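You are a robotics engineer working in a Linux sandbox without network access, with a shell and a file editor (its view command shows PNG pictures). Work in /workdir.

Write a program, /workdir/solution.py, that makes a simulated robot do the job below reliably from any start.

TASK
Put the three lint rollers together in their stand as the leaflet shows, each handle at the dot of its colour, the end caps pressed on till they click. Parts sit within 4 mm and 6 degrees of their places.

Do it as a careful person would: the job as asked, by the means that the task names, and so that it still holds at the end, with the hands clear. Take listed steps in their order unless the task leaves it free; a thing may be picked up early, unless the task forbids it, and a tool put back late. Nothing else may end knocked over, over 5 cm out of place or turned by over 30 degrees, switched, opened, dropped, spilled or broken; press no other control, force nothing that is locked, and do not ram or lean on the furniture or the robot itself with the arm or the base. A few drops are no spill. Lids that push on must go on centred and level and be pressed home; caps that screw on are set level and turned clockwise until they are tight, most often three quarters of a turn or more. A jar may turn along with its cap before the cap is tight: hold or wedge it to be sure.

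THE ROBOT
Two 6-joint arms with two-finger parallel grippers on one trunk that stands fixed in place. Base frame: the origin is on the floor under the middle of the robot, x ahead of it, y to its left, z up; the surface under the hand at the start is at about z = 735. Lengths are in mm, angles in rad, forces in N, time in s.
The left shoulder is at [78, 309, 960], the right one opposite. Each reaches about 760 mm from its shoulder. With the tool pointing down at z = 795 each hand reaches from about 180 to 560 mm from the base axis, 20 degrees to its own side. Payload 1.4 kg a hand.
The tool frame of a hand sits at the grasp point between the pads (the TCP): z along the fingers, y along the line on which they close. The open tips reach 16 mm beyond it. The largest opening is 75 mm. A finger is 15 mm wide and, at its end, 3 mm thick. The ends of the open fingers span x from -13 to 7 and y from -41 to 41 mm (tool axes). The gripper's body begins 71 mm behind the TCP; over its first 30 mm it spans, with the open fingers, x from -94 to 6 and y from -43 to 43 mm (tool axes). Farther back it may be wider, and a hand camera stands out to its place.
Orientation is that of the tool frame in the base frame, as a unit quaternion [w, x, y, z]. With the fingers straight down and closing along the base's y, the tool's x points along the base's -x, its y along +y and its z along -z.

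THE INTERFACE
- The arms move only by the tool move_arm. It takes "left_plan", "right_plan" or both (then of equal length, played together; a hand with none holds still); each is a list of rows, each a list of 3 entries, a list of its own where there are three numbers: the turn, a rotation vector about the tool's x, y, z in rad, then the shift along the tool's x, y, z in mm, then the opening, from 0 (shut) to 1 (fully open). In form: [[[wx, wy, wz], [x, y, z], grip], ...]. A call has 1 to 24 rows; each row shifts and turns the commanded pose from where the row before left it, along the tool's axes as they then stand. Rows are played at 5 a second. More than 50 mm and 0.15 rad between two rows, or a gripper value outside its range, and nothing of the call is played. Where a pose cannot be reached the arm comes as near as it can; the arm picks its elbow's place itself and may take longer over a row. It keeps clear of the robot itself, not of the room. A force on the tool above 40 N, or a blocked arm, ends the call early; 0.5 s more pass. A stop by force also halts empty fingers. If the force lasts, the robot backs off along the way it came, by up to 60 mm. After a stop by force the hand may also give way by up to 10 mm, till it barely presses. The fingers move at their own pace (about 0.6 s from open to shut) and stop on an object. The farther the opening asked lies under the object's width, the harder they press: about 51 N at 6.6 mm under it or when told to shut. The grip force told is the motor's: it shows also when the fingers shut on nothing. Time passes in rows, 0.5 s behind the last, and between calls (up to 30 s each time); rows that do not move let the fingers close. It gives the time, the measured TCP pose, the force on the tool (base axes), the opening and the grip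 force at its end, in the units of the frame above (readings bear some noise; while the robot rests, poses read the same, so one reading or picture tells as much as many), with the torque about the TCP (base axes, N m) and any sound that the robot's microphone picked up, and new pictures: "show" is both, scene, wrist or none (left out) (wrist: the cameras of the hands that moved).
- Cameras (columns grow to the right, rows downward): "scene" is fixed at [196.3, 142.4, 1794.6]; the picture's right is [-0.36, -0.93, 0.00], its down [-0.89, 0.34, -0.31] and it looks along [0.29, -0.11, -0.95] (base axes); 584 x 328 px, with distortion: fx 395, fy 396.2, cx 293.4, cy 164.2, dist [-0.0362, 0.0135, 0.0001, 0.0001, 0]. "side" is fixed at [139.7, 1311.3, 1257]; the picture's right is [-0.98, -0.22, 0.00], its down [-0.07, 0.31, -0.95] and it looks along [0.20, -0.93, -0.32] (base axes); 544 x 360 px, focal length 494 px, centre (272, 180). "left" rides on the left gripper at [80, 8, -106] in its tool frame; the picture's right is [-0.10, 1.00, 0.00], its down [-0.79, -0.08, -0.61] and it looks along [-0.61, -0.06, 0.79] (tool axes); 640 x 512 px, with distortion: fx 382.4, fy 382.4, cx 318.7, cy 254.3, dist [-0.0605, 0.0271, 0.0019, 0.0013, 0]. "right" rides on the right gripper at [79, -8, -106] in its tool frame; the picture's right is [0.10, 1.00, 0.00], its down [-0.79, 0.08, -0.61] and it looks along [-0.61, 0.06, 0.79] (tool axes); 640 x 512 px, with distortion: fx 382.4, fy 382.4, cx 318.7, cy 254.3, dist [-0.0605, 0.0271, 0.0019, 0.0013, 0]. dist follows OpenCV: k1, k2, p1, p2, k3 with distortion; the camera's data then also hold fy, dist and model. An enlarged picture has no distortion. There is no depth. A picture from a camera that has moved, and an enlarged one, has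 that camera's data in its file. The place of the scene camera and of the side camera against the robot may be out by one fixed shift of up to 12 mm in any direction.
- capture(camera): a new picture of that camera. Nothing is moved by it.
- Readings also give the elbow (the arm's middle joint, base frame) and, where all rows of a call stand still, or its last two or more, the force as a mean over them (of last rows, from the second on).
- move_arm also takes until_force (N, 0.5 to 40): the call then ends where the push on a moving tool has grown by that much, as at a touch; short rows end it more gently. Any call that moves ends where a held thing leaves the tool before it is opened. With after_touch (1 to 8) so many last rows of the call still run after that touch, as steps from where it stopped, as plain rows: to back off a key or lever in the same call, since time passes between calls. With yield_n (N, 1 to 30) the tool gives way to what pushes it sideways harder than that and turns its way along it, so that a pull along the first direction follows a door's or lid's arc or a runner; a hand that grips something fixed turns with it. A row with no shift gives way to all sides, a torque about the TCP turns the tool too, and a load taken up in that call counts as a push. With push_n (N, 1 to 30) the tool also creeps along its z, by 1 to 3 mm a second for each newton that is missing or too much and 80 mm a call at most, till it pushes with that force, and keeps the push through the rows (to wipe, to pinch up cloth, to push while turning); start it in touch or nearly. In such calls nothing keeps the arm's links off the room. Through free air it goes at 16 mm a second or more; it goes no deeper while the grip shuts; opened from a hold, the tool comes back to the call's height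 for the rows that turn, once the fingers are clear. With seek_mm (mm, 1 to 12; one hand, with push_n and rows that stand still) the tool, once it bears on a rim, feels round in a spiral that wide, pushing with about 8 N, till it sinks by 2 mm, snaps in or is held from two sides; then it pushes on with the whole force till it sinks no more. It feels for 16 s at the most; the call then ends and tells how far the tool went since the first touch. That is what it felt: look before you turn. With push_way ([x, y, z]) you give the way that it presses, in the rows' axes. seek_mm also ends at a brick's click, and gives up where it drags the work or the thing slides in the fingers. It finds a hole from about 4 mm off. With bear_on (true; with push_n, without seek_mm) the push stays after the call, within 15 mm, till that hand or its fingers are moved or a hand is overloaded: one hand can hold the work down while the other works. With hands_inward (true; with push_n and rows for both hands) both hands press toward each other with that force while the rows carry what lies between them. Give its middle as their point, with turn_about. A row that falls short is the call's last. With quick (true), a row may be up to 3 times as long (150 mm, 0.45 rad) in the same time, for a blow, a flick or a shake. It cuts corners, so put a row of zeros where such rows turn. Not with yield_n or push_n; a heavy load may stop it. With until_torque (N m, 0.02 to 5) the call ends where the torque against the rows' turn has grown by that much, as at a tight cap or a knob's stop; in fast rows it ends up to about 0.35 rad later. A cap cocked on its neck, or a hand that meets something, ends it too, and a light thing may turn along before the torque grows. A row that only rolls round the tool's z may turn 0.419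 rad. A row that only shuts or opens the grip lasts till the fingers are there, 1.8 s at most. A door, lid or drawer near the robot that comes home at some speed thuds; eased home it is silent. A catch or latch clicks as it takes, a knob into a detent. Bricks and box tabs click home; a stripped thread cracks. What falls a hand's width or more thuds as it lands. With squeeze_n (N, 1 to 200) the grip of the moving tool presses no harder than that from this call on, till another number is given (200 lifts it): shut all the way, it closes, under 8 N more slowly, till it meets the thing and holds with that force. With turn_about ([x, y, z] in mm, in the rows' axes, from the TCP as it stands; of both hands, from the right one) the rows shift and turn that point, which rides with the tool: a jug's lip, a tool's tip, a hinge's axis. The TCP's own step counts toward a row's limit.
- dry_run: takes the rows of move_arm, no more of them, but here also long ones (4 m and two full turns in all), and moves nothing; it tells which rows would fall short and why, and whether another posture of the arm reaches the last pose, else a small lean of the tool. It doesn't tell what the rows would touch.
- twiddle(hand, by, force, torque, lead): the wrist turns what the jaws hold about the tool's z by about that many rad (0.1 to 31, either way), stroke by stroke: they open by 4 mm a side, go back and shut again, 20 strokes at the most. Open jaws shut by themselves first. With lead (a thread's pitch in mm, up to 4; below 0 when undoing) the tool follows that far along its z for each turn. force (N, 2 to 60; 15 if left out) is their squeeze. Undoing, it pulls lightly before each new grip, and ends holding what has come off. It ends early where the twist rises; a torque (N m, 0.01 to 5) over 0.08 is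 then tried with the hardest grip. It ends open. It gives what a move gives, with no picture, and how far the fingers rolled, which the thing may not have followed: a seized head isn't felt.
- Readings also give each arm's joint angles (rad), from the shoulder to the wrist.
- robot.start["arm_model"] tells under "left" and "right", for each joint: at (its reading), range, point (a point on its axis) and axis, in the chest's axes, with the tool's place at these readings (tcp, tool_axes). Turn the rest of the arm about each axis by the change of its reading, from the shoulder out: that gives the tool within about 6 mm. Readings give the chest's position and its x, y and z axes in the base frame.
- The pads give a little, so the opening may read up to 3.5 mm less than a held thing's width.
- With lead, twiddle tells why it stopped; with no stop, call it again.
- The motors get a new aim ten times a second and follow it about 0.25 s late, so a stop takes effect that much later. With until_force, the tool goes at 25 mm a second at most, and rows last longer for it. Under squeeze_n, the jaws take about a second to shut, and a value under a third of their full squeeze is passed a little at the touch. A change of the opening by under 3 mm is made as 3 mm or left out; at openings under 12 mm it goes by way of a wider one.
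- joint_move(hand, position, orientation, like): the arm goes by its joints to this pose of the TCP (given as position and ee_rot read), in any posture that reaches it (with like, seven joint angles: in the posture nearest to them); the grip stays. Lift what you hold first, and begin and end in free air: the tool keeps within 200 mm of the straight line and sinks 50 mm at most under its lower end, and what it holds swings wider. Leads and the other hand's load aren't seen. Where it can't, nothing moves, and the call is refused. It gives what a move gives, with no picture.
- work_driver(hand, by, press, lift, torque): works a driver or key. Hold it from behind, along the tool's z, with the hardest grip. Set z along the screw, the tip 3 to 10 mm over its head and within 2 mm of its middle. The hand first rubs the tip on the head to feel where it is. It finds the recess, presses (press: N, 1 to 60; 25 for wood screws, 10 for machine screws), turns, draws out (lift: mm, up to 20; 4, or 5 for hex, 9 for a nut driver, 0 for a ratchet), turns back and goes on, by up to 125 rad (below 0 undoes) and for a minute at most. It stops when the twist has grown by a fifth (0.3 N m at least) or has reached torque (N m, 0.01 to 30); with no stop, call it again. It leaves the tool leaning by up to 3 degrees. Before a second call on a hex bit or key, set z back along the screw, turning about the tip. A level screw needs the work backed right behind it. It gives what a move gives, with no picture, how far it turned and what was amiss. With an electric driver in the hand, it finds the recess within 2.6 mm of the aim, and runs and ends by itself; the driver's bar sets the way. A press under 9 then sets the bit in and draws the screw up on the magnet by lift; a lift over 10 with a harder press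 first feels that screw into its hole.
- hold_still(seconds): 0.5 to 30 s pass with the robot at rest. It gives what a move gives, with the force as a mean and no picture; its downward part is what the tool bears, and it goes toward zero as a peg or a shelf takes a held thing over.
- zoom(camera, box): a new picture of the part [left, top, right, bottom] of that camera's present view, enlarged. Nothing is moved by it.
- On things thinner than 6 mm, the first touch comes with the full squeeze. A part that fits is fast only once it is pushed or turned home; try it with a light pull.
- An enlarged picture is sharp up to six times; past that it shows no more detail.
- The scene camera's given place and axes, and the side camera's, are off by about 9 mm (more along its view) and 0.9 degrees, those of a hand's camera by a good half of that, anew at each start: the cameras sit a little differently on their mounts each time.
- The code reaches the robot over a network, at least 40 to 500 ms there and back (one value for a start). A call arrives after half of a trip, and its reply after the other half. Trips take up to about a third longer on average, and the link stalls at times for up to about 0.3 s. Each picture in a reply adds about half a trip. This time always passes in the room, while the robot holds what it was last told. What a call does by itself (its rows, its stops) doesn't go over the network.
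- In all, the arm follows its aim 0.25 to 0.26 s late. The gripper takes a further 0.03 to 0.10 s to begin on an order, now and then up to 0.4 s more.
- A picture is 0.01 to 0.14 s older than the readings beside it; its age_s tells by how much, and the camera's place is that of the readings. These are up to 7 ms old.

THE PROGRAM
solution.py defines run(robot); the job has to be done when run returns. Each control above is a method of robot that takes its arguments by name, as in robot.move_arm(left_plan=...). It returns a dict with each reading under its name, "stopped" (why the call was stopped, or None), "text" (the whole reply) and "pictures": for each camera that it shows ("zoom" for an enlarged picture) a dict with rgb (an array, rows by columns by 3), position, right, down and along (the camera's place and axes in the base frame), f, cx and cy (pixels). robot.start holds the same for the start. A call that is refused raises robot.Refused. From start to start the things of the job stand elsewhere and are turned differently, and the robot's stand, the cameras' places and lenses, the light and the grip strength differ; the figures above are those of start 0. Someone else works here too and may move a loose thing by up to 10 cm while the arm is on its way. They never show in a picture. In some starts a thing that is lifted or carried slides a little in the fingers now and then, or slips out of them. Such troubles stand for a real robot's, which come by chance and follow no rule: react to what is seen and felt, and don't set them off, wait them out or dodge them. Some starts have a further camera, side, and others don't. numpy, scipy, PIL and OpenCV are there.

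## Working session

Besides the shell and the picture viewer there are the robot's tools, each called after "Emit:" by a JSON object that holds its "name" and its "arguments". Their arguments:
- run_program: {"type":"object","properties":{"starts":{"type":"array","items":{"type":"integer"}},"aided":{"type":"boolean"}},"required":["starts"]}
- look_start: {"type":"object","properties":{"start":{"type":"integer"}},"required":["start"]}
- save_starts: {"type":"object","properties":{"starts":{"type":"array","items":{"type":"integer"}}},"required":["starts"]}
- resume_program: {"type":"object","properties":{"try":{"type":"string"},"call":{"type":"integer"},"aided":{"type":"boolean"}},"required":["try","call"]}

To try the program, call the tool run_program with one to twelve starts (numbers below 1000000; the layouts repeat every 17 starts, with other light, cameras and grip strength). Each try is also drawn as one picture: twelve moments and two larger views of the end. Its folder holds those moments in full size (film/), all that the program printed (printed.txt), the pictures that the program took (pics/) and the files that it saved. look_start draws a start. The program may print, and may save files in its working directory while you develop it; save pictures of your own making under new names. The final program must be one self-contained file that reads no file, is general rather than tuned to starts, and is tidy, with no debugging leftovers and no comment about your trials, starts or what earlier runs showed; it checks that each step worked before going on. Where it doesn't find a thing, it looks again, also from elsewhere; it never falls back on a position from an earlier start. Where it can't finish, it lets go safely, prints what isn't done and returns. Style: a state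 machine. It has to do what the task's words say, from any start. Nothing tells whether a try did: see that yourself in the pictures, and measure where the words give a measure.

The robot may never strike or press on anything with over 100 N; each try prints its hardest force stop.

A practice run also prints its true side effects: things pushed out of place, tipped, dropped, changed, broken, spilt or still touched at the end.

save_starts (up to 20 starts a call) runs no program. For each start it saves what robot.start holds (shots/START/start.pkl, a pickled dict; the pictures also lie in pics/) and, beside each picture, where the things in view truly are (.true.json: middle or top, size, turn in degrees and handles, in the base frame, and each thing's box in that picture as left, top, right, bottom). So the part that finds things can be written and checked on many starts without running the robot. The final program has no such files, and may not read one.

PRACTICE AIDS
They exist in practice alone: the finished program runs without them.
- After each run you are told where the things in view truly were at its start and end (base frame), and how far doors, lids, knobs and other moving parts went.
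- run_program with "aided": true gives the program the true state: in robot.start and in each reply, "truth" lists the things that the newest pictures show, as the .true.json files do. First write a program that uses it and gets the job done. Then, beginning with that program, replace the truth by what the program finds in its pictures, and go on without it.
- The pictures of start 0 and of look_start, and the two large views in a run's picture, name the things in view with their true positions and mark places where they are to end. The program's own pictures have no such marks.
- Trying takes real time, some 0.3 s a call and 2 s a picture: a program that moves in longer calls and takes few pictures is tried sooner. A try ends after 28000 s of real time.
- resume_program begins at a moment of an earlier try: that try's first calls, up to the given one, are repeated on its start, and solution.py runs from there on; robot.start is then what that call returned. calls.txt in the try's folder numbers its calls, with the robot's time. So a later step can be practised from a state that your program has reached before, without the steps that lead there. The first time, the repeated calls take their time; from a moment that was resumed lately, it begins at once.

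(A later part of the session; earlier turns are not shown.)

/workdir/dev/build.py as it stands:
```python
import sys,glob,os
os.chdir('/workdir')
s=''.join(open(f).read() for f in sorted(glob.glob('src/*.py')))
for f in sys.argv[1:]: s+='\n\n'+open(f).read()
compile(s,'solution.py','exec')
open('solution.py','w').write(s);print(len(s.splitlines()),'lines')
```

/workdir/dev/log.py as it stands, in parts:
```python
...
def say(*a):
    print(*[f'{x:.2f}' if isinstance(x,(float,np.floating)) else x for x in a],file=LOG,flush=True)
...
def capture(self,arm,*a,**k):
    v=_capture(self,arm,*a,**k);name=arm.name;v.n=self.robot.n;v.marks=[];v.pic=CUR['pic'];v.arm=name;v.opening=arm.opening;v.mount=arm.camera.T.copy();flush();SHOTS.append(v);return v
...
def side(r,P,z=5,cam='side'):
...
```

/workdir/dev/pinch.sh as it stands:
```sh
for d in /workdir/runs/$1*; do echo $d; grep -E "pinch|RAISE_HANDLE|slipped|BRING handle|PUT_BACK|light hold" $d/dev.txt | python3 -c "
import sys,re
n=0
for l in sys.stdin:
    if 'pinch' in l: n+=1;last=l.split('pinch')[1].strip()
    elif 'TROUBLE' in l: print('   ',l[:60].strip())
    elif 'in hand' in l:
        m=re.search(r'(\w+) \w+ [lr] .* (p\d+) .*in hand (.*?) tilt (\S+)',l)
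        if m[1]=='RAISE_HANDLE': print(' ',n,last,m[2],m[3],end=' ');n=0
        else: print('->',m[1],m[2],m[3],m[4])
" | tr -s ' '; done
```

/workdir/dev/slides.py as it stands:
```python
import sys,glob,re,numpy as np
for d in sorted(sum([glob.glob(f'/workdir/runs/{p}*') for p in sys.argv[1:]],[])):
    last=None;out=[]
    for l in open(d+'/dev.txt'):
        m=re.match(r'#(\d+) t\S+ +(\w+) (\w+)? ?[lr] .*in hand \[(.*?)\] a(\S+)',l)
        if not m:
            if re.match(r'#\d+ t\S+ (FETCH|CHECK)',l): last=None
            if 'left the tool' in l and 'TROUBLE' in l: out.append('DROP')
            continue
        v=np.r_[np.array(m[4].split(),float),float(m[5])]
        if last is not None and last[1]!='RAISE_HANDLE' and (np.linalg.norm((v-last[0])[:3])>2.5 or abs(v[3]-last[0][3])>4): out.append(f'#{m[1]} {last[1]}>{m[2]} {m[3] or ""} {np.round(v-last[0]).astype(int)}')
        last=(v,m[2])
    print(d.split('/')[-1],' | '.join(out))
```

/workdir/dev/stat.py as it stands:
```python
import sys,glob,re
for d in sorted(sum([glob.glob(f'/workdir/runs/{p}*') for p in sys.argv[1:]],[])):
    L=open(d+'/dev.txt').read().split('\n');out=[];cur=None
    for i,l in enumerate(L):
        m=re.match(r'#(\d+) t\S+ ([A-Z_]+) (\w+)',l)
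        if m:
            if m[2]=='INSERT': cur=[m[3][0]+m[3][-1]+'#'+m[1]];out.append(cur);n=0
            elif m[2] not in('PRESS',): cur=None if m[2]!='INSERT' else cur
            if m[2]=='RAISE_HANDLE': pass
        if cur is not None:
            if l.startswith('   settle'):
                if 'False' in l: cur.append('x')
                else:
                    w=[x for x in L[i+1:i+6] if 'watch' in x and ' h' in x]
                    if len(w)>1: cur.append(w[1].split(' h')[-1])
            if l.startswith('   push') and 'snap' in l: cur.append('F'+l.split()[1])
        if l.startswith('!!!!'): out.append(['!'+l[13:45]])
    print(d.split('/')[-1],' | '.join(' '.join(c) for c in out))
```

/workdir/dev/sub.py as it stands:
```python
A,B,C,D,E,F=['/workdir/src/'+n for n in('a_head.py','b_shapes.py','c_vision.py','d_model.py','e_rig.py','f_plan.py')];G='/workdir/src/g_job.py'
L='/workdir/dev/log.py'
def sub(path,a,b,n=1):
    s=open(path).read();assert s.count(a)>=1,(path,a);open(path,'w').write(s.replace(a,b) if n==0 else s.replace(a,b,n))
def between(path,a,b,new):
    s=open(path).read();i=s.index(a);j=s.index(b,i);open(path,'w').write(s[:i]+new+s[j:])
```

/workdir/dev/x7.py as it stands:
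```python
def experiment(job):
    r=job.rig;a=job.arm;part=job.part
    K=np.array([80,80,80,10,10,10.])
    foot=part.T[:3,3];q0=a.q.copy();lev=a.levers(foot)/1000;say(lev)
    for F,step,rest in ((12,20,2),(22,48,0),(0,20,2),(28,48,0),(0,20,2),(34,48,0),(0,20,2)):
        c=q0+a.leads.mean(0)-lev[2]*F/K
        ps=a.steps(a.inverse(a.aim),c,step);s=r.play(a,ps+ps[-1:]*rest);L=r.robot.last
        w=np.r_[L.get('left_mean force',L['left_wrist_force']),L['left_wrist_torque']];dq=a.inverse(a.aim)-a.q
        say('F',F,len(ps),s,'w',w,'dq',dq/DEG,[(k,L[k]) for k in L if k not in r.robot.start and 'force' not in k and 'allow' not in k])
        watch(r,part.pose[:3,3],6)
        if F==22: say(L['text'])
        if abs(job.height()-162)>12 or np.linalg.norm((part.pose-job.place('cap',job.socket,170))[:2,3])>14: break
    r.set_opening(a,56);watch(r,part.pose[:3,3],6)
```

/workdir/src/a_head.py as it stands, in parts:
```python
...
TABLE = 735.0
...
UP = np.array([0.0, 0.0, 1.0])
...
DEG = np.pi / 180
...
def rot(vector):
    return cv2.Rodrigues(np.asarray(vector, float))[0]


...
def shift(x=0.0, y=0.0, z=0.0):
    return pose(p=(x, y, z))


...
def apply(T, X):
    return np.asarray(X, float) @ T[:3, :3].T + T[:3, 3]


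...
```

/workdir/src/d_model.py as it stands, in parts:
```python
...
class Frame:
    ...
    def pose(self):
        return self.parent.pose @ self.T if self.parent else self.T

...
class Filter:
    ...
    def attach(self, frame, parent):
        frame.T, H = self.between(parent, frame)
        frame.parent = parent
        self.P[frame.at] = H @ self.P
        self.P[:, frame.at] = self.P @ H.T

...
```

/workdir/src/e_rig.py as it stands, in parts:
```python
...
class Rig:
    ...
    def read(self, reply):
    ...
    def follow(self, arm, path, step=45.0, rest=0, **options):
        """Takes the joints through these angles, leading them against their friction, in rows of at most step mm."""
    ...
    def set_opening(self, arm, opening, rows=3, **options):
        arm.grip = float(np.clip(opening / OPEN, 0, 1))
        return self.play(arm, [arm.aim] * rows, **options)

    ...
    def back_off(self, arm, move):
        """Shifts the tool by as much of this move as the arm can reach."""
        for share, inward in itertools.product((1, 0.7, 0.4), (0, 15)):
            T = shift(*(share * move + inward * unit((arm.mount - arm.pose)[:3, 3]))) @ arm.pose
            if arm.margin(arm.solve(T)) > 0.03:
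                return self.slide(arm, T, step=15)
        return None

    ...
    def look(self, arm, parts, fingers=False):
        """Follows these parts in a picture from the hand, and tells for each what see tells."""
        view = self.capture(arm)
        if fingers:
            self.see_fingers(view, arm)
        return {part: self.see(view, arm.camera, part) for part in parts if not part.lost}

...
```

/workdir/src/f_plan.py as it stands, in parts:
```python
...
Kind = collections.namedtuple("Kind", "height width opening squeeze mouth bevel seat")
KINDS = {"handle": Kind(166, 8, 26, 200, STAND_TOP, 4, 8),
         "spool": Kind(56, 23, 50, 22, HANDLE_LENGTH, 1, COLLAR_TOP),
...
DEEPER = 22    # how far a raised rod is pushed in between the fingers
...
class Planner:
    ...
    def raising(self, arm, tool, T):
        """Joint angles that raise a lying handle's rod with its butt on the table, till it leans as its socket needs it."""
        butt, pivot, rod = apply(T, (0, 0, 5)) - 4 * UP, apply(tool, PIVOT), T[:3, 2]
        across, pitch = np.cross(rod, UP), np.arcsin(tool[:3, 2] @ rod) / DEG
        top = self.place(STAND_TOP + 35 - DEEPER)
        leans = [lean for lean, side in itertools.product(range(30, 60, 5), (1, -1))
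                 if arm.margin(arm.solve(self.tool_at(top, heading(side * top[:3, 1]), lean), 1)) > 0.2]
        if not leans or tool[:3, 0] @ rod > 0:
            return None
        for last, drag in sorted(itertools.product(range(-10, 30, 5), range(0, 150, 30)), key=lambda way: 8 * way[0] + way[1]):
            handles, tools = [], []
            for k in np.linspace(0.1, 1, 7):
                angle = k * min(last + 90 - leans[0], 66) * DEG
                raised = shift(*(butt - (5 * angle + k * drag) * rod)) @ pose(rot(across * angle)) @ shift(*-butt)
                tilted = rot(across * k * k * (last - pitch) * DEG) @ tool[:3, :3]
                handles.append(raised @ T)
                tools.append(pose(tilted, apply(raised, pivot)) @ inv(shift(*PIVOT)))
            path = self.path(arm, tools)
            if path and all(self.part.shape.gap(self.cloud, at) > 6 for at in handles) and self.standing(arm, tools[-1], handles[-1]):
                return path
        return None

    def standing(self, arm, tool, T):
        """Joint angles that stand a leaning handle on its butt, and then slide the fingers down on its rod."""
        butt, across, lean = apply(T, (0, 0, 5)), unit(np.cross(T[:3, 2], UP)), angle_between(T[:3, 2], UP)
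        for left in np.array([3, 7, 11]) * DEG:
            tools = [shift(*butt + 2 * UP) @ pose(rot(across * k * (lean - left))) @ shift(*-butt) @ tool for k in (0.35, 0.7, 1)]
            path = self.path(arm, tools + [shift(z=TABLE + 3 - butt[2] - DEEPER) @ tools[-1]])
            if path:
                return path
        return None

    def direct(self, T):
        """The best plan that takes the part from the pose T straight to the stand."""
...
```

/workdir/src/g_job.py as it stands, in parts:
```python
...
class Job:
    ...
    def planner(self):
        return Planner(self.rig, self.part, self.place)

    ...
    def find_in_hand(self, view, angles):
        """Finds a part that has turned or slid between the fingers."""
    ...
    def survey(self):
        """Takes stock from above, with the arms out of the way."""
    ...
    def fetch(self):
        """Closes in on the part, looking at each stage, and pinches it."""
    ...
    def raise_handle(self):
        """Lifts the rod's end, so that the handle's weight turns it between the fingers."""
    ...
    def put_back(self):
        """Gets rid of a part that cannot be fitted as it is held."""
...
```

```bash
cd /workdir; python3 dev/stat.py 035 | cut -c1-420; sed -i 's/BRING handle|/BRING handle|STAND_HANDLE|/; s/if m\[1\]==.RAISE_HANDLE.: print.*/if m[1]=="RAISE_HANDLE".replace("x",""): print(chr(32),n,"%.1f"%(sum(eval(last[last.index(chr(91)):]))\/4),m[2],end=chr(32));n=0\n        elif m[1]=="STAND_HANDLE": print(m[2],m[3],end=chr(32))/' dev/pinch.sh; sed -i 's/"RAISE_HANDLE".replace("x","")/'"'RAISE_HANDLE'"'/; s/"STAND_HANDLE":/'"'STAND_HANDLE':"'/; s/"%.1f"/'"'%.1f'"'/' dev/pinch.sh; bash dev/pinch.sh 035; python3 dev/slides.py 035 | tr -s ' ' | sed -E 's/#[0-9]+ STAND_HANDLE>BRING[^|]*\|?//g' |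 cut -c1-300
```

```text
035_start0 !a handle is not where it was | h2#110 34.7 | !the left arm was stopped on its  | h1#220 34.2 | !there is no way to take a handle | !there is no way to take a handle | !there is no way to take a handle | !there is no way to take a handle | !there is no way to take a handle | s0#356 169.2 169.6 170.1 170.1 161.1 | s2#428 158.5 | r1#457 150.8 | r2#516 149.6 | c0#541 162.0 F23 | c2#577 162.6 F19 | !no free wa
035_start1 !the handle has slipped out of th | h1#179 41.1 | h0#238 43.4 | !the handle has slipped out of th | !the handle has slipped out of th | h2#431 45.0 46.7 37.1 | s0#478 156.9 | s2#504 157.5 | s1#530 158.3 | r0#556 149.5 | r2#582 147.8 | r1#610 147.9 | c1#640 161.6 F19 | c0#668 162.0 F23 | c2#697 161.5 F19
035_start13 h1#75 36.5 | h2#126 34.7 | h0#171 33.9 | s2#199 157.8 | s0#227 157.4 | s1#254 158.1 | r2#284 149.4 | r0#314 149.8 | r1#354 146.9 | c1#386 162.6 F15 | c0#422 162.8 F15 | c2#484 162.2 F15
035_start16 !the handle is not seen in the fi | !the handle cannot be brought to  | h2#193 36.5 | !the handle is not seen in the fi | !the handle cannot be brought to  | h0#358 34.2 | h1#455 36.2 | s0#498 164.1 | s2#528 156.9 | !a spool is not where it was | !there is no way to take a spool | !there is no way to take a spool | !there is no way to take a spool | !there is no way to take a spool | !there is no way to t
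035_start6 !the handle has slipped out of th | h2#132 35.6 | h1#179 35.2 | h0#256 36.6 | s1#283 158.4 | s0#308 158.3 | s2#336 156.6 | r2#362 149.2 | r1#389 149.2 | r0#422 150.2 | c1#449 161.9 F23 | c2#503 172.8 172.8 172.5 172.3 172.5 172.3 172.9 172.2 | !the cap does not go on | c2#584 172.3 172.6 172.8 172.3 171.8 172.3 172.4 171.5 | !the cap does not go on | c2#690 172.8 172.8 172.8 171.9 172.6 172.2 172.7 172.1 |
035_start9 h2#62 33.9 | h1#112 43.9 33.5 | h0#174 43.7 34.1 | s1#211 156.4 | s2#240 158.7 | s0#266 156.8 | r0#298 147.5 | r1#327 148.4 | r2#352 147.6 | c1#384 161.9 F19 | c2#414 162.0 F19 | c0#442 162.0 F19
/workdir/runs/035_start0
 7 1.4 p22 p10 [ 0.7 -0.1 6.9] a39 -> BRING p41 [-2.6 -0.1 1. ] a42 0.9
 2 2.0 p22 p10 [3.6 0.1 7.6] a33 -> BRING p31 [-4.8 -0.4 11.8] a52 21.5
 4 1.5 p22 p5 [ 3.2 -0. 5.7] a33 -> BRING p31 [ -1.4 0.4 -20.7] a27 4.0
-> PUT_BACK p13 [-0.6 0.3 14.2] a48 34.7
-> PUT_BACK p14 [-0.6 0.3 14.2] a48 34.2
-> PUT_BACK p14 [-0.6 0.3 14.2] a48 34.4
-> PUT_BACK p14 [-0.6 0.3 14.2] a48 33.9
-> PUT_BACK p13 [-0.6 0.3 14.2] a48 34.5
-> PUT_BACK p14 [-0.6 0.3 14.1] a48 34.3
-> PUT_BACK p14 [-0.6 0.3 14.1] a48 34.4
-> PUT_BACK p14 [-0.6 0.3 14.1] a48 34.3
-> PUT_BACK p14 [-0.6 0.3 14.1] a48 34.5
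-> PUT_BACK p13 [-0.6 0.3 14.1] a48 34.5
-> PUT_BACK p14 [-0.6 0.3 14.1] a48 34.5
-> PUT_BACK p14 [-0.6 0.3 14.1] a48 34.2
-> PUT_BACK p14 [-0.6 0.3 14.1] a48 34.1
-> PUT_BACK p14 [-0.6 0.3 14.1] a48 34.3
-> PUT_BACK p13 [-0.6 0.3 14.1] a48 34.5
-> PUT_BACK p14 [-0.6 0.3 14.1] a48 33.8
-> PUT_BACK p14 [-0.6 0.3 14.1] a48 34.3
-> PUT_BACK p14 [-0.6 0.3 14.1] a48 34.4
-> PUT_BACK p14 [-0.6 0.3 14.1] a48 34.1
-> PUT_BACK p14 [-0.6 0.3 14.1] a48 34.1
-> PUT_BACK p14 [-0.6 0.3 14.1] a48 33.9
-> PUT_BACK p14 [-0.6 0.3 14.1] a48 33.9
/workdir/runs/035_start1
 15 1.3 p8 p10 [9.5 0.3 1.6] a28 !!!! TROUBLE the handle has slipped out of the fingers
 4 2.3 p15 p9 [8.5 0.2 6.7] a31 -> BRING p33 [-0.9 -0. 8.8] a49 16.4
 4 2.0 p0 p10 [3.1 0. 8.2] a34 -> BRING p36 [-0.3 0.4 5. ] a45 10.1
 9 2.0 p8 p10 [8.9 0.2 3.7] a29 !!!! TROUBLE the handle has slipped out of the fingers
 1 2.1 p7 p10 [2.5 0.1 4.9] a33 !!!! TROUBLE the handle has slipped out of the fingers
 9 2.7 p0 p9 [8. 0.2 4. ] a30 -> BRING p32 [-0.7 0.1 3. ] a51 18.7
/workdir/runs/035_start13
 4 2.0 p0 p10 [3.4 0. 6.9] a33 -> BRING p36 [-1.1 0.1 5.5] a48 12.0
 3 1.3 p1 p10 [3.5 0.1 5.2] a33 -> BRING p32 [ -0.6 0.4 -10.1] a30 2.1
 1 1.4 p8 p10 [5. 0.1 4.1] a32 -> BRING p31 [-0.7 0.3 -3.4] a36 4.9
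/workdir/runs/035_start16
 11 1.2 p14 -> BRING p15 [-2.6 -0. 10. ] a104 89.0
-> PUT_BACK p15 [-2.6 -0. 10. ] a104 89.4
 3 1.9 p21 p10 [1.4 0. 6.1] a34 -> BRING p36 [-0.4 0.1 2.4] a41 5.1
 4 1.8 p1 -> BRING p15 [ 0. 0. 10.8] a90 75.1
-> PUT_BACK p15 [ 0. 0. 10.8] a90 75.3
 6 2.5 p8 p10 [ 2.5 -0. 7.3] a34 -> BRING p23 [-2.4 -0. 7.8] a57 34.0
 12 2.0 p1 p10 [3.2 0. 7.8] a34 -> BRING p35 [0.4 0.1 0.3] a41 6.4
/workdir/runs/035_start6
 3 1.8 p1 p10 [3.1 0.1 3.2] a32 !!!! TROUBLE the handle has slipped out of the fingers
 5 2.4 p14 p10 [3.2 0.1 6.9] a34 -> BRING p35 [0.1 0.5 4.6] a45 11.0
 2 1.2 p14 p10 [3.8 0.1 5.7] a31 -> BRING p31 [ 0.6 0.2 -2.8] a36 4.9
 7 2.4 p8 p10 [3.7 0.1 6.6] a34 -> BRING p36 [1.1 0.5 3. ] a46 10.5
-> PUT_BACK p15 [-1.5 -0.1 12. ] a25 10.7
-> PUT_BACK p15 [-0.7 -0. 11.3] a23 8.3
-> PUT_BACK p14 [-0.6 -0.1 11.4] a23 8.3
-> PUT_BACK p15 [-0.4 -0. 12.7] a24 9.5
-> PUT_BACK p15 [-0.2 -0. 11.4] a24 8.9
-> PUT_BACK p15 [ 1.1 -0.1 10.6] a29 14.4
-> PUT_BACK p15 [-0.9 0. 11.3] a31 16.5
-> PUT_BACK p15 [-1. -0. 11.3] a24 9.3
/workdir/runs/035_start9
 3 2.2 p10 p9 [5.6 0.3 4.5] a31 -> BRING p33 [-1.4 -0. 6. ] a48 15.2
 3 1.1 p1 p10 [5.2 0.2 4.9] a30 -> BRING p31 [ 0.2 0.1 -3.2] a33 2.6
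 2 1.5 p3 p10 [-7.6 -0. 0.8] a26 -> BRING p26 [-11.2 0.1 -6.1] a25 0.8
035_start0   DROP |  #425 LIFT>BRING spool2 [ 1 0 -2 0] | #457 BRING>INSERT refill1 [ 9 0 10 2] | #664 INSERT>watch [-2 1 4 1] | #680 watch>watch [ 1 0 -2 -2]
035_start1 #118 STAND_HANDLE>RECOVER handle2 [-10 0 -19 0] |  #179 BRING>INSERT handle1 [-2 0 3 2] |  #312 STAND_HANDLE>RECOVER handle2 [-11 0 -19 0] | #350 STAND_HANDLE>RECOVER handle2 [-12 0 -18 0] |  #431 BRING>INSERT handle2 [ 0 0 3 -1]
035_start13   
035_start16    #661 LIFT>BRING refill1 [-2 0 2 1]
035_start6 #63 STAND_HANDLE>RECOVER handle0 [-12 0 -19 0] |   #179 BRING>INSERT handle1 [ 1 0 -3 -1] | 
035_start9   
```

```bash
cd /workdir; cat > tmp/e.py <<'EOF'
exec(open('/workdir/dev/sub.py').read())
sub(F,'Kind(166, 8, 26, 200,','Kind(164.5, 8, 26, 200,')
sub(F,'itertools.product(range(30, 60, 5), (1, -1))','itertools.product(range(40, 60, 5), (1, -1))')
sub(F,'''        for left in np.array([3, 7, 11]) * DEG:
            tools = [shift(*butt + 2 * UP) @ pose(rot(across * k * (lean - left))) @ shift(*-butt) @ tool for k in (0.35, 0.7, 1)]
            path = self.path(arm, tools + [shift(z=TABLE + 3 - butt[2] - DEEPER) @ tools[-1]])
''','''        for left in np.array([0, 4, 8]) * DEG:
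            tools = [shift(*butt + 12 * UP) @ pose(rot(across * k * (lean - left))) @ shift(*-butt) @ tool for k in (0.05, 0.5, 1)]
            path = self.path(arm, tools + [shift(z=TABLE - 7 - butt[2] - DEEPER) @ tools[-1]])
''')
EOF
python3 tmp/e.py; cat > dev/x11.py <<'EOF'
def inhand(job,tag):
    p=job.part;a=job.arm;x=apply(p.T,(0,0,170));d=-p.T[:3,2];k=(6-x[0])/max(d[0],.05)
    return f'{tag} tip({x[0]:.1f},{x[2]:.1f}) edge z{x[2]+k*d[2]:.0f} a{np.degrees(np.arctan2(d[0],d[2])):.0f} e{np.degrees(np.arcsin(p.pose[2,2])):.0f} g{a.squeeze}'
def experiment(job):
    r=job.rig;a=job.arm;part=job.part
    for n,sq in enumerate((0,8,0,8,0,8,0,5,0,5)):
        out=[f'RES {sq}']
        try:
            part.failures=0;job.part=part;job.plan=job.planner().direct(part.pose)
            job.fetch();job.look();out.append(inhand(job,'|0'))
            job.raise_handle();out.append(inhand(job,'|1'))
            if sq: r.set_opening(a,0,rows=8,squeeze_n=sq);out.append(f'sq {a.squeeze}')
            path=job.planner().standing(a,a.pose,part.pose)
            r.follow(a,path[:-1],step=10,rest=1);job.find_in_hand(r.capture(a),range(-20,21,10));out.append(inhand(job,'|2'))
            r.follow(a,path[-1:],step=10,rest=1);job.way_up+=path;side(r,part.middle,3);part.T=part.T@shift(z=DEEPER)
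            r.set_opening(a,0,rows=5,squeeze_n=200);job.find_in_hand(r.capture(a),range(-20,31,10));out.append(inhand(job,'|3'))
            job.put_back()
        except Trouble as t:
            out.append('TROUBLE '+str(t));side(r,part.middle,3);r.set_opening(a,30)
            if a.held: r.filter.attach(part,r.world);a.held=None
            r.back_off(a,50*UP);part.lost=True
        say(*out,r.sounds);r.sounds.clear();job.survey()
EOF
ls runs/035_start1/job00* | head -3; echo $(ls /workdir/runs/035_start1/job*choose* | sed -n 2p) > tmp/resume; sed -i 's/r=job.rig;a=job.arm;part=job.part/r=job.rig;job.choose();a=job.arm;part=job.part/' dev/x11.py; python3 dev/build.py dev/log.py dev/x11.py; cat tmp/resume
```

```text
runs/035_start1/job0000_survey.pkl
runs/035_start1/job0019_choose.pkl
runs/035_start1/job0027_choose.pkl
1909 lines
/workdir/runs/035_start1/job0027_choose.pkl
```

```bash
cd /workdir && ls && ls src dev && wc -l src/* && cat tmp/resume; cat dev/x11.py; ls runs | tail -8
```

```text
dev
pics
runs
shots
solution.py
src
start0
tmp
dev:
base0.py
build.py
calfit.py
ctx.sh
dims.py
fake.py
ffit.py
k0.py
kfit.py
kin0.py
lib.py
log.py
lst.py
m1.py
mont.py
off.py
pinch.sh
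plans.py
replay.py
show.py
show.sh
slides.py
stat.py
sub.py
tools.py
vis0.py
x1.py
x10.py
x11.py
x2.py
x3.py
x4.py
x5.py
x6.py
x7.py
x8.py
x9.py

src:
a_head.py
b_shapes.py
c_vision.py
d_model.py
e_rig.py
f_plan.py
g_job.py
   95 src/a_head.py
  195 src/b_shapes.py
  179 src/c_vision.py
  223 src/d_model.py
  367 src/e_rig.py
  206 src/f_plan.py
  470 src/g_job.py
 1735 total
/workdir/runs/035_start1/job0027_choose.pkl
def inhand(job,tag):
    p=job.part;a=job.arm;x=apply(p.T,(0,0,170));d=-p.T[:3,2];k=(6-x[0])/max(d[0],.05)
    return f'{tag} tip({x[0]:.1f},{x[2]:.1f}) edge z{x[2]+k*d[2]:.0f} a{np.degrees(np.arctan2(d[0],d[2])):.0f} e{np.degrees(np.arcsin(p.pose[2,2])):.0f} g{a.squeeze}'
def experiment(job):
    r=job.rig;job.choose();a=job.arm;part=job.part
    for n,sq in enumerate((0,8,0,8,0,8,0,5,0,5)):
        out=[f'RES {sq}']
        try:
            part.failures=0;job.part=part;job.plan=job.planner().direct(part.pose)
            job.fetch();job.look();out.append(inhand(job,'|0'))
            job.raise_handle();out.append(inhand(job,'|1'))
            if sq: r.set_opening(a,0,rows=8,squeeze_n=sq);out.append(f'sq {a.squeeze}')
            path=job.planner().standing(a,a.pose,part.pose)
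            r.follow(a,path[:-1],step=10,rest=1);job.find_in_hand(r.capture(a),range(-20,21,10));out.append(inhand(job,'|2'))
            r.follow(a,path[-1:],step=10,rest=1);job.way_up+=path;side(r,part.middle,3);part.T=part.T@shift(z=DEEPER)
            r.set_opening(a,0,rows=5,squeeze_n=200);job.find_in_hand(r.capture(a),range(-20,31,10));out.append(inhand(job,'|3'))
            job.put_back()
        except Trouble as t:
            out.append('TROUBLE '+str(t));side(r,part.middle,3);r.set_opening(a,30)
            if a.held: r.filter.attach(part,r.world);a.held=None
            r.back_off(a,50*UP);part.lost=True
        say(*out,r.sounds);r.sounds.clear();job.survey()
034_start5
034_start9
035_start0
035_start1
035_start13
035_start16
035_start6
035_start9
```

```bash
cd /workdir && cat src/g_job.py
```

```text
# ---------------------------------------------------------------- the job

class Job:
    """The state machine. Each state is a method that returns the next one; a Trouble leads to recover."""

    PATIENCE = 6    # failures after which a part is given up

    def __init__(self, robot):
        self.rig = Rig(robot)
        self.stand, self.leaflet = self.rig.parts[:2]
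        self.rollers = [[], [], []]
        self.arm, self.part, self.socket, self.plan = self.rig.arms[0], None, None, NO_PLAN
        self.turn = self.way_up = None
        self.clicked = False
        self.troubles = self.attempts = 0

    def run(self, state):
        while state:
            try:
                state = state()
            except (Trouble, self.rig.robot.Refused) as trouble:
                print("Trouble:", trouble)
                self.troubles += 1
                state = self.recover if self.troubles < 30 else self.give_up

    # ---- what is known

    @property
    def kind(self):
        return KINDS[self.part.kind]

    def planner(self):
        return Planner(self.rig, self.part, self.place)

    def loose(self, kind):
        return [part for part in self.rig.parts if part.kind == kind and not any(part in roller for roller in self.rollers)]

    def socket_of(self, handle):
        """The socket whose dot has the handle's colour."""
        handles = [part for part in self.rig.parts if part.kind == "handle" and part.tints is not None]
        tints = np.array([part.tints.mean(0) for part in handles])
        orders = itertools.permutations(range(3), len(handles))
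        return min(orders, key=lambda order: np.abs(tints - self.stand.tints[list(order)]).sum())[handles.index(handle)]

    def place(self, height):
        """The upright pose of the present part at this height over its support's foot."""
        T = self.stand.pose @ shift(SOCKET_XS[self.socket], SOCKET_Y, height)
        if self.part.kind != "handle":
            T[:3, 3] = apply(self.rollers[self.socket][0].pose, (0, 0, height))
        return T

    def height(self):
        """How high the part's underside is over its support's foot."""
        return (self.part.pose - self.place(0))[2, 3]

    def built(self):
        return [self.stand] + sum(self.rollers, [])

    def mount(self, part, doubt=0):
        """Takes the part to sit in its place on the present roller."""
        seat = KINDS[part.kind].seat
        if part.kind == "handle":
            part.parent, part.T = self.stand, shift(SOCKET_XS[self.socket], SOCKET_Y, seat)
        else:
            part.parent, part.T = self.rollers[self.socket][0], shift(z=seat)
        part.lost = False
        self.rig.filter.forget(part.at, part.slack() + doubt)

    def holding(self):
        return self.arm.held is not None and -4 < self.arm.opening - self.kind.width < 3

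    def check_hold(self):
        if not self.holding():
            raise Trouble(f"the {self.part.kind} has slipped out of the fingers")

    def look(self, others=()):
        """Follows these things and the held part in a picture from the hand."""
        rig, arm, part = self.rig, self.arm, self.part
        self.check_hold()
        view = rig.capture(arm)
        seen = [rig.see(view, arm.camera, other) for other in others]
        if rig.see(view, arm.camera, part) is False:
            self.find_in_hand(view, range(-40, 41, 10))
        return seen

    def find_in_hand(self, view, angles):
        """Finds a part that has turned or slid between the fingers."""
        rig, arm, part = self.rig, self.arm, self.part
        self.check_hold()
        before, fits = part.T, []
        pivot = shift(*apply(before, apply(inv(before), PIVOT) * UP))
        for angle in angles:
            part.T = pivot @ pose(rot([0, angle * DEG, 0])) @ inv(pivot) @ before
            doubt = part.about(arm.pose @ pivot, (4, 0.7, 4), (2, 5, 2)) + spread((0, 0, 8), (0, 0, 10))
            fits.append(Fit(view, rig.visible(view, arm.camera, part), inv(arm.camera.pose) @ part.pose, doubt))
        fit = max(fits, key=lambda fit: fit.good * (fit.count * fit.share - 0.3 * fit.surprise))
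        part.T = arm.camera.T @ fit.T if fit.good else before
        if not fit.good:
            raise Trouble(f"the {part.kind} is not seen in the fingers")
        rig.filter.forget(part.at, fit.cov)
        rig.take_in(arm.camera, part, fit)

    def let_go(self):
        """Opens the fingers and draws them back."""
        rig, arm, part = self.rig, self.arm, self.part
        rig.set_opening(arm, self.kind.width + 16)
        rig.filter.attach(part, rig.world)
        arm.held = None
        rig.back_off(arm, -60 * arm.pose[:3, 2])

    # ---- states: finding and choosing

    def survey(self):
        """Takes stock from above, with the arms out of the way."""
        rig = self.rig
        for arm in rig.arms:
            rig.park(arm)
        view = rig.overview(box(np.arange(*AREA[0], 20), np.arange(*AREA[1], 20), (TABLE, TABLE + 80)))
        for part in rig.parts:
            if not part.lost and part.parent is rig.world and part is not self.leaflet:
                part.lost = rig.see(view, rig.scene, part) is False
        for part in rig.parts:
            if part.lost:
                rig.find(rig.whole_scene() if part is self.leaflet else view, rig.scene, part)
        rig.note_clutter(view)
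        return self.choose

    def search(self):
        """Looks for what is not seen from above with the cameras of the hands."""
        rig, part = self.rig, self.stand if self.stand.lost else self.part
        spots = box((330, 480, 630), (-200, 0, 200, 400, 550), [TABLE])
        for spot in sorted(spots, key=lambda spot: np.linalg.norm(spot - part.middle)):
            arm = rig.arms[int(spot[1] < 0)]
            if arm.held:
                continue
            self.arm = arm
            if not (arm.calibrated or self.stand.lost):
                return self.calibrate
            rig.park(rig.other(arm))
            if rig.vantage(arm, spot, 380, 20 * part.failures - 20):
                rig.find(rig.capture(arm), arm.camera, part)
                if not part.lost:
                    return self.choose
        part.failures += 2
        return self.survey if self.stand.failures < self.PATIENCE else self.give_up

    def choose(self):
        """Picks the next part in the leaflet's order, and plans how to move it."""
        rig = self.rig
        if self.stand.lost:
            return self.search
        for arm in rig.arms:
            if arm.held:
                self.arm = arm
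                return self.bring if self.attempts < 2 and self.plan.rest is None else self.put_back
        for step, kind in enumerate(STEPS):
            parts = [part for part in self.loose(kind) if part.failures < self.PATIENCE]
            sockets = [socket for socket, roller in enumerate(self.rollers) if len(roller) == step]
            if parts and sockets:
                break
        else:
            return self.inspect
        if self.part not in parts or self.plan.rest is None or self.part.lost:
            self.part = min(parts, key=lambda part: (part.lost, part.failures, np.linalg.norm(part.middle - self.stand.middle)))
        if self.part.lost:
            return self.search
        self.socket = self.socket_of(self.part) if kind == "handle" else sockets[0]
        self.plan = self.planner().plan()
        if self.plan.merit == -np.inf:
            raise Trouble(f"there is no way to take a {kind}")
        self.arm = self.plan.arm
        rig.park(rig.other(self.arm))
        return self.fetch if self.arm.calibrated else self.calibrate

    def calibrate(self):
        """Learns the errors of the arm and its camera from the fingers and the stand."""
        rig, arm, seen = self.rig, self.arm, 0
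        rig.park(rig.other(arm))
        arm.grip = 1.0
        for distance, turn in ((420, 0), (340, 15), (340, -15), (480, 10), (380, -25)):
            if rig.vantage(arm, self.stand.middle, distance, turn) and rig.look(arm, [self.stand], fingers=True)[self.stand]:
                rig.look(arm, rig.parts[2:])
                seen += 1
            if seen == 2:
                arm.calibrated = True
                return self.choose
        self.stand.lost = True
        raise Trouble("the hand's camera does not find the stand")

    # ---- states: taking

    def fetch(self):
        """Closes in on the part, looking at each stage, and pinches it."""
        rig, arm, part, kind = self.rig, self.arm, self.part, self.kind
        hold = inv(part.pose) @ self.plan.grasp
        pad = apply(inv(hold), (0, 0, kind.height))
        low = pad[2] > PAD[2] + 1

        def confirm(others=(), **options):
            if rig.look(arm, [part, *others], **options)[part] is False:
                rig.miss(part)
                raise Trouble(f"a {part.kind} is not where it was")

        arm.grip = kind.opening / OPEN
        if part.kind == "handle" and rig.vantage(arm, part.middle, 280):
            confirm(other for other in self.loose("handle") if other is not part)
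        rig.travel(arm, arm.reach(part.pose @ hold @ shift(z=-65)))
        confirm(fingers=True)
        rig.slide(arm, part.pose @ hold @ shift(z=-25), step=15)
        confirm()
        rig.slide(arm, shift(z=3 * low) @ part.pose @ hold, step=5)
        for _ in range(3):
            target = apply(part.pose @ hold, pad)
            rig.settle(arm, pad, target, (1.5, 1.5, 1.2) if low else (2.5, 2.5, 4))
            confirm()
            if np.linalg.norm(apply(part.pose @ hold, pad) - target) < 1.5:
                break
        pivoting = part.kind == "handle" and self.plan.rest is None
        if pivoting:
            self.pinch_lightly()
        else:
            rig.set_opening(arm, 0, rows=6, squeeze_n=kind.squeeze)
        if not -4 < arm.opening - kind.width < 3:
            raise Trouble(f"the fingers did not close on the {part.kind}")
        rig.filter.attach(part, arm)
        arm.held, self.way_up, self.clicked, self.attempts = part, None, False, 0
        part.T = shift(y=-apply(part.T, (0, 0, kind.height))[1]) @ part.T
        rig.filter.loosen(part.at, part.about(arm.pose, (1, 0.5, 1), (1.5, 1, 2)))
        return self.raise_handle if pivoting else self.lift

    def pinch_lightly(self):
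        """Takes the rod's end so lightly that it can turn between the fingers."""
        rig, arm = self.rig, self.arm
        for tries in range(16):
            rig.set_opening(arm, 14, squeeze_n=200)
            rig.set_opening(arm, arm.light_gap, rows=5)
            forces = [arm.squeeze] + [rig.rest(arm).squeeze for _ in range(3)]
            say('   pinch', arm.light_gap, arm.opening, forces)
            if min(forces) > 0.5 and np.mean(forces) > 1.0 and np.mean(forces) < 2.2 + 0.07 * tries:
                return
            arm.light_gap += 0.15 if np.mean(forces) > 2 else -0.15
        arm.light_gap = Arm.light_gap
        raise Trouble("no light hold on the rod")

    def raise_handle(self):
        """Lifts the rod's end, so that the handle's weight turns it between the fingers."""
        rig, arm, part = self.rig, self.arm, self.part
        self.way_up = [arm.q]
        path = self.planner().raising(arm, arm.pose, part.pose) or self.planner().raising(arm, self.plan.grasp, part.pose)
        if not path:
            raise Trouble("a handle cannot be raised where it lies")
        self.way_up += path
        rig.follow(arm, path, step=12, rest=1)
        self.find_in_hand(rig.capture(arm), range(-100, 1, 10))
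        return self.stand_handle

    def stand_handle(self):
        """Takes a deeper hold on the handle and holds it fast."""
        rig, arm, part = self.rig, self.arm, self.part
        path = self.planner().standing(arm, arm.pose, part.pose)
        if path:
            rig.follow(arm, path, step=10, rest=1)
            self.way_up += path
            part.T = part.T @ shift(z=DEEPER)
        rig.set_opening(arm, 0, rows=5, squeeze_n=200)
        self.find_in_hand(rig.capture(arm), range(-20, 31, 10))
        if self.planner().put_on(arm, inv(part.T))[0] == -np.inf:
            part.failures += 1
            return self.put_back
        return self.bring

    def lift(self):
        """Lifts the part a little, and puts it down again if it has slid far in the fingers."""
        rest, hold = self.part.pose, self.part.T
        self.rig.slide(self.arm, shift(z=35) @ self.arm.pose, step=15)
        self.look()
        if np.linalg.norm((self.part.T - hold)[:3, 3]) > 15 and self.part.upright:
            self.plan = self.plan._replace(rest=rest)
        return self.bring if self.plan.rest is None else self.set_down

    # ---- states: putting

    def set_down(self):
        """Puts the part on the table, where it can be taken anew."""
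        rig, arm, part, rest = self.rig, self.arm, self.part, self.plan.rest
        rig.travel(arm, arm.reach(shift(z=30) @ rest @ inv(part.T)))
        self.look()
        rig.slide(arm, shift(z=-1.5) @ rest @ inv(part.T), step=5)
        self.let_go()
        part.T = shift(*(part.pose - rest)[:2, 3]) @ rest
        rig.filter.forget(part.at, part.on_table(2, 2))
        part.failures += 0.5
        if rig.look(arm, [part])[part] is False:
            part.lost = True
            raise Trouble(f"the {part.kind} is not where it was put")
        return self.choose

    def put_back(self):
        """Gets rid of a part that cannot be fitted as it is held."""
        rig, arm, part = self.rig, self.arm, self.part
        if self.way_up:
            rig.travel(arm, self.way_up[-1])
            rig.follow(arm, self.way_up[::-1], step=12, squeeze_n=12)
            self.let_go()
            part.lost = True
            return self.survey
        planner, grasps = self.planner(), [(arm, np.inf, arm.pose)]
        turns = [0] if part.kind == "handle" else range(0, 360, 20)
        self.plan = best(planner.carry(grasps, T, turns) for T in planner.rests())
        if self.plan.merit == -np.inf:
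            raise Trouble(f"there is no place to put the {part.kind} down")
        return self.set_down

    def tool_for(self, height):
        """The tool's pose that holds the part upright at this height over its support's foot."""
        return turned(self.part, self.place(height), self.turn * DEG) @ inv(self.part.T)

    def bring(self):
        """Carries the part to above its support, and sees that the stand is still there."""
        rig, arm, kind = self.rig, self.arm, self.kind
        merit, self.turn = self.planner().put_on(arm, inv(self.part.T))
        if merit == -np.inf:
            raise Trouble(f"the {self.part.kind} cannot be brought to its place as it is held")
        stops = [self.tool_for(kind.mouth + 32)]
        if self.part.kind == "handle":
            tool = self.tool_for(kind.mouth + 55)
            back = max(0, 3.2 * np.arccos(-tool[2, 2]) / DEG - 45) * unit(tool[:3, 0] * (1, 1, 0))
            stops[:0] = [T for T in (shift(*share * back) @ tool for share in (1, 0.7, 0.4)) if rig.suits(arm, T, 20)][:1]
        for tool in stops:
            rig.travel(arm, arm.reach(tool))
            seen = self.look(self.built())
            if seen.count(False) > seen.count(True):
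                self.stand.lost = True
                raise Trouble("the stand is not where it was")
        return self.insert

    def insert(self):
        """Lines the part up and feeds it on. Where it meets a rim instead, that tells its height, and it is tried again."""
        rig, arm, part, kind = self.rig, self.arm, self.part, self.kind
        roller = self.rollers[self.socket]
        for aside in ((0, 0), (0, 0), (1.8, 0), (-1.8, 0), (0, 1.5), (0, -1.5), (3.5, 0), (-3.5, 0)):
            aside = shift(*aside @ unit(arm.pose[:3, :2].T * (1, 1, 0)))
            rig.slide(arm, self.tool_for(kind.mouth + 17))
            self.look(self.built())
            foot, drift = part.T[:3, 3], arm.levers(part.T[:3, 3])[:, 1]
            rig.slide(arm, shift(*(9 * drift / drift[2])) @ aside @ self.tool_for(kind.mouth - 1), step=4)
            self.look(self.built())
            target = (aside @ self.place(kind.mouth - kind.bevel))[:3, 3]
            if not rig.settle(arm, foot, target, (0.6, 0.6, 1), along_shoulder=True):
                rig.travel(arm, arm.reach(self.tool_for(kind.mouth + 20)))
                continue
            watch(rig, part.pose[:3, 3], 6)
            rig.nudge(arm, np.eye(6)[1] * (kind.mouth - 11 - self.height()) / drift[2])
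            watch(rig, part.pose[:3, 3], 6)
            if not roller and 2 < kind.mouth - self.height() < 6:
                rig.push_down(arm, foot, 10)
                watch(rig, part.pose[:3, 3], 6)
            if self.height() < kind.mouth - 4 - kind.bevel / 2:
                return self.press if part.kind == "cap" else self.seat
            if roller and self.height() < kind.mouth + 6:
                self.look(other for other in self.built() if other not in roller)
                touching = shift(z=kind.mouth - self.height()) @ part.pose
                rig.filter.observe(roller[0], part, inv(roller[0].pose) @ touching, np.diag([0, 0, 5, 0, 0, 0]))
                watch(rig, part.pose[:3, 3], 6)
                self.mount(roller[0])
        raise Trouble(f"the {part.kind} does not go on")

    def press(self):
        """Presses the cap down, harder each time, till it clicks."""
        rig, arm = self.rig, self.arm
        for force in (10, 15, 19, 23, 26, 29, 32, 34):
            rig.sounds.clear()
            rig.push_down(arm, self.part.T[:3, 3], force)
            say('   push', force, rig.sounds)
            watch(rig, self.part.pose[:3, 3], 6)
            if rig.sounds[-1:] == ["snap"]:
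                self.clicked = True
                return self.seat
            if not self.holding() or abs(self.height() - self.kind.seat - 2) > 7:
                break
        raise Trouble("the cap does not click")

    def seat(self):
        """Lowers the part home and lets go."""
        rig, arm, part = self.rig, self.arm, self.part
        if part.kind != "cap":
            home = self.place(self.kind.seat - 5)
            home[:2, 3] = apply(self.stand.pose, (SOCKET_XS[self.socket], SOCKET_Y, 0))[:2]
            rig.slide(arm, turned(part, home, self.turn * DEG) @ inv(part.T), step=6)
        watch(rig, part.pose[:3, 3] + 40 * UP, 6)
        self.let_go()
        return self.check

    # ---- states: checking

    def sits(self, part):
        """Whether the hand's camera sees the part at its height on the present roller."""
        rig, arm = self.rig, self.arm
        self.mount(part, spread((0.5, 0.5, 5), 1))
        for distance, turn in ((300, 0), (260, 20), (260, -20)):
            if rig.vantage(arm, self.stand.middle + 70 * UP, distance, turn):
                if rig.look(arm, [other for other in self.built() if other is not part] + [part])[part]:
                    say('   sits', part.T[2, 3] - KINDS[part.kind].seat)
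                    return abs(part.T[2, 3] - KINDS[part.kind].seat) < 4
        return False

    def check(self):
        """Makes sure that the part has come to rest in its place."""
        rig, part, roller = self.rig, self.part, self.rollers[self.socket]
        if roller:
            self.mount(roller[0])
        sits = self.sits(part)
        if sits and (part.kind != "cap" or (self.clicked and rig.sounds[-1:] != ["pop"])):
            self.mount(part)
            roller.append(part)
            return self.choose
        rig.filter.attach(part, rig.world)
        part.lost, part.failures = not sits, part.failures + 1
        return self.choose if sits else self.survey

    def inspect(self):
        """Looks once more at the top part of each roller, and takes up the work again where one is amiss."""
        for self.socket, roller in enumerate(self.rollers):
            if roller and not self.sits(roller[-1]):
                part = roller.pop()
                self.rig.filter.attach(part, self.rig.world)
                part.lost, part.failures = True, part.failures + 1
                return self.survey
        return self.finish

    def recover(self):
        """Gets the hand clear after a step that failed."""
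        rig, arm, part = self.rig, self.arm, self.part
        if part is None:
            return self.survey
        part.failures += 1
        self.attempts += 1
        over = arm.held and self.socket is not None and np.linalg.norm((part.pose - self.place(0))[:2, 3]) < 25
        if self.holding():
            rig.back_off(arm, UP * (max(0, self.kind.mouth + 25 - self.height()) if over else 25))
            return self.survey
        if arm.held:
            rig.filter.attach(part, rig.world)
            arm.held, part.lost = None, True
        elif arm.opening < self.kind.opening - 2 and arm.pose[2, 3] < TABLE + 200:
            rig.set_opening(arm, self.kind.opening)
        rig.back_off(arm, -50 * arm.pose[:3, 2])
        return self.check if over else self.survey

    def give_up(self):
        """Puts down what is held, as well as it can."""
        with contextlib.suppress(Trouble, self.rig.robot.Refused):
            if self.holding() and self.put_back() == self.set_down:
                self.set_down()
        return self.finish

    def finish(self):
        """Takes the hands clear and tells what is left to do."""
        for arm in self.rig.arms:
            with contextlib.suppress(Trouble, self.rig.robot.Refused):
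                self.rig.park(arm)
        missing = [f"{kind} of roller {k + 1}" for k, roller in enumerate(self.rollers) for kind in STEPS[len(roller):]]
        print("Not done: " + ", ".join(missing) if missing else "All three rollers are together in their stand.")


def run(robot):
    job = Job(robot)
    job.run(job.survey)
```

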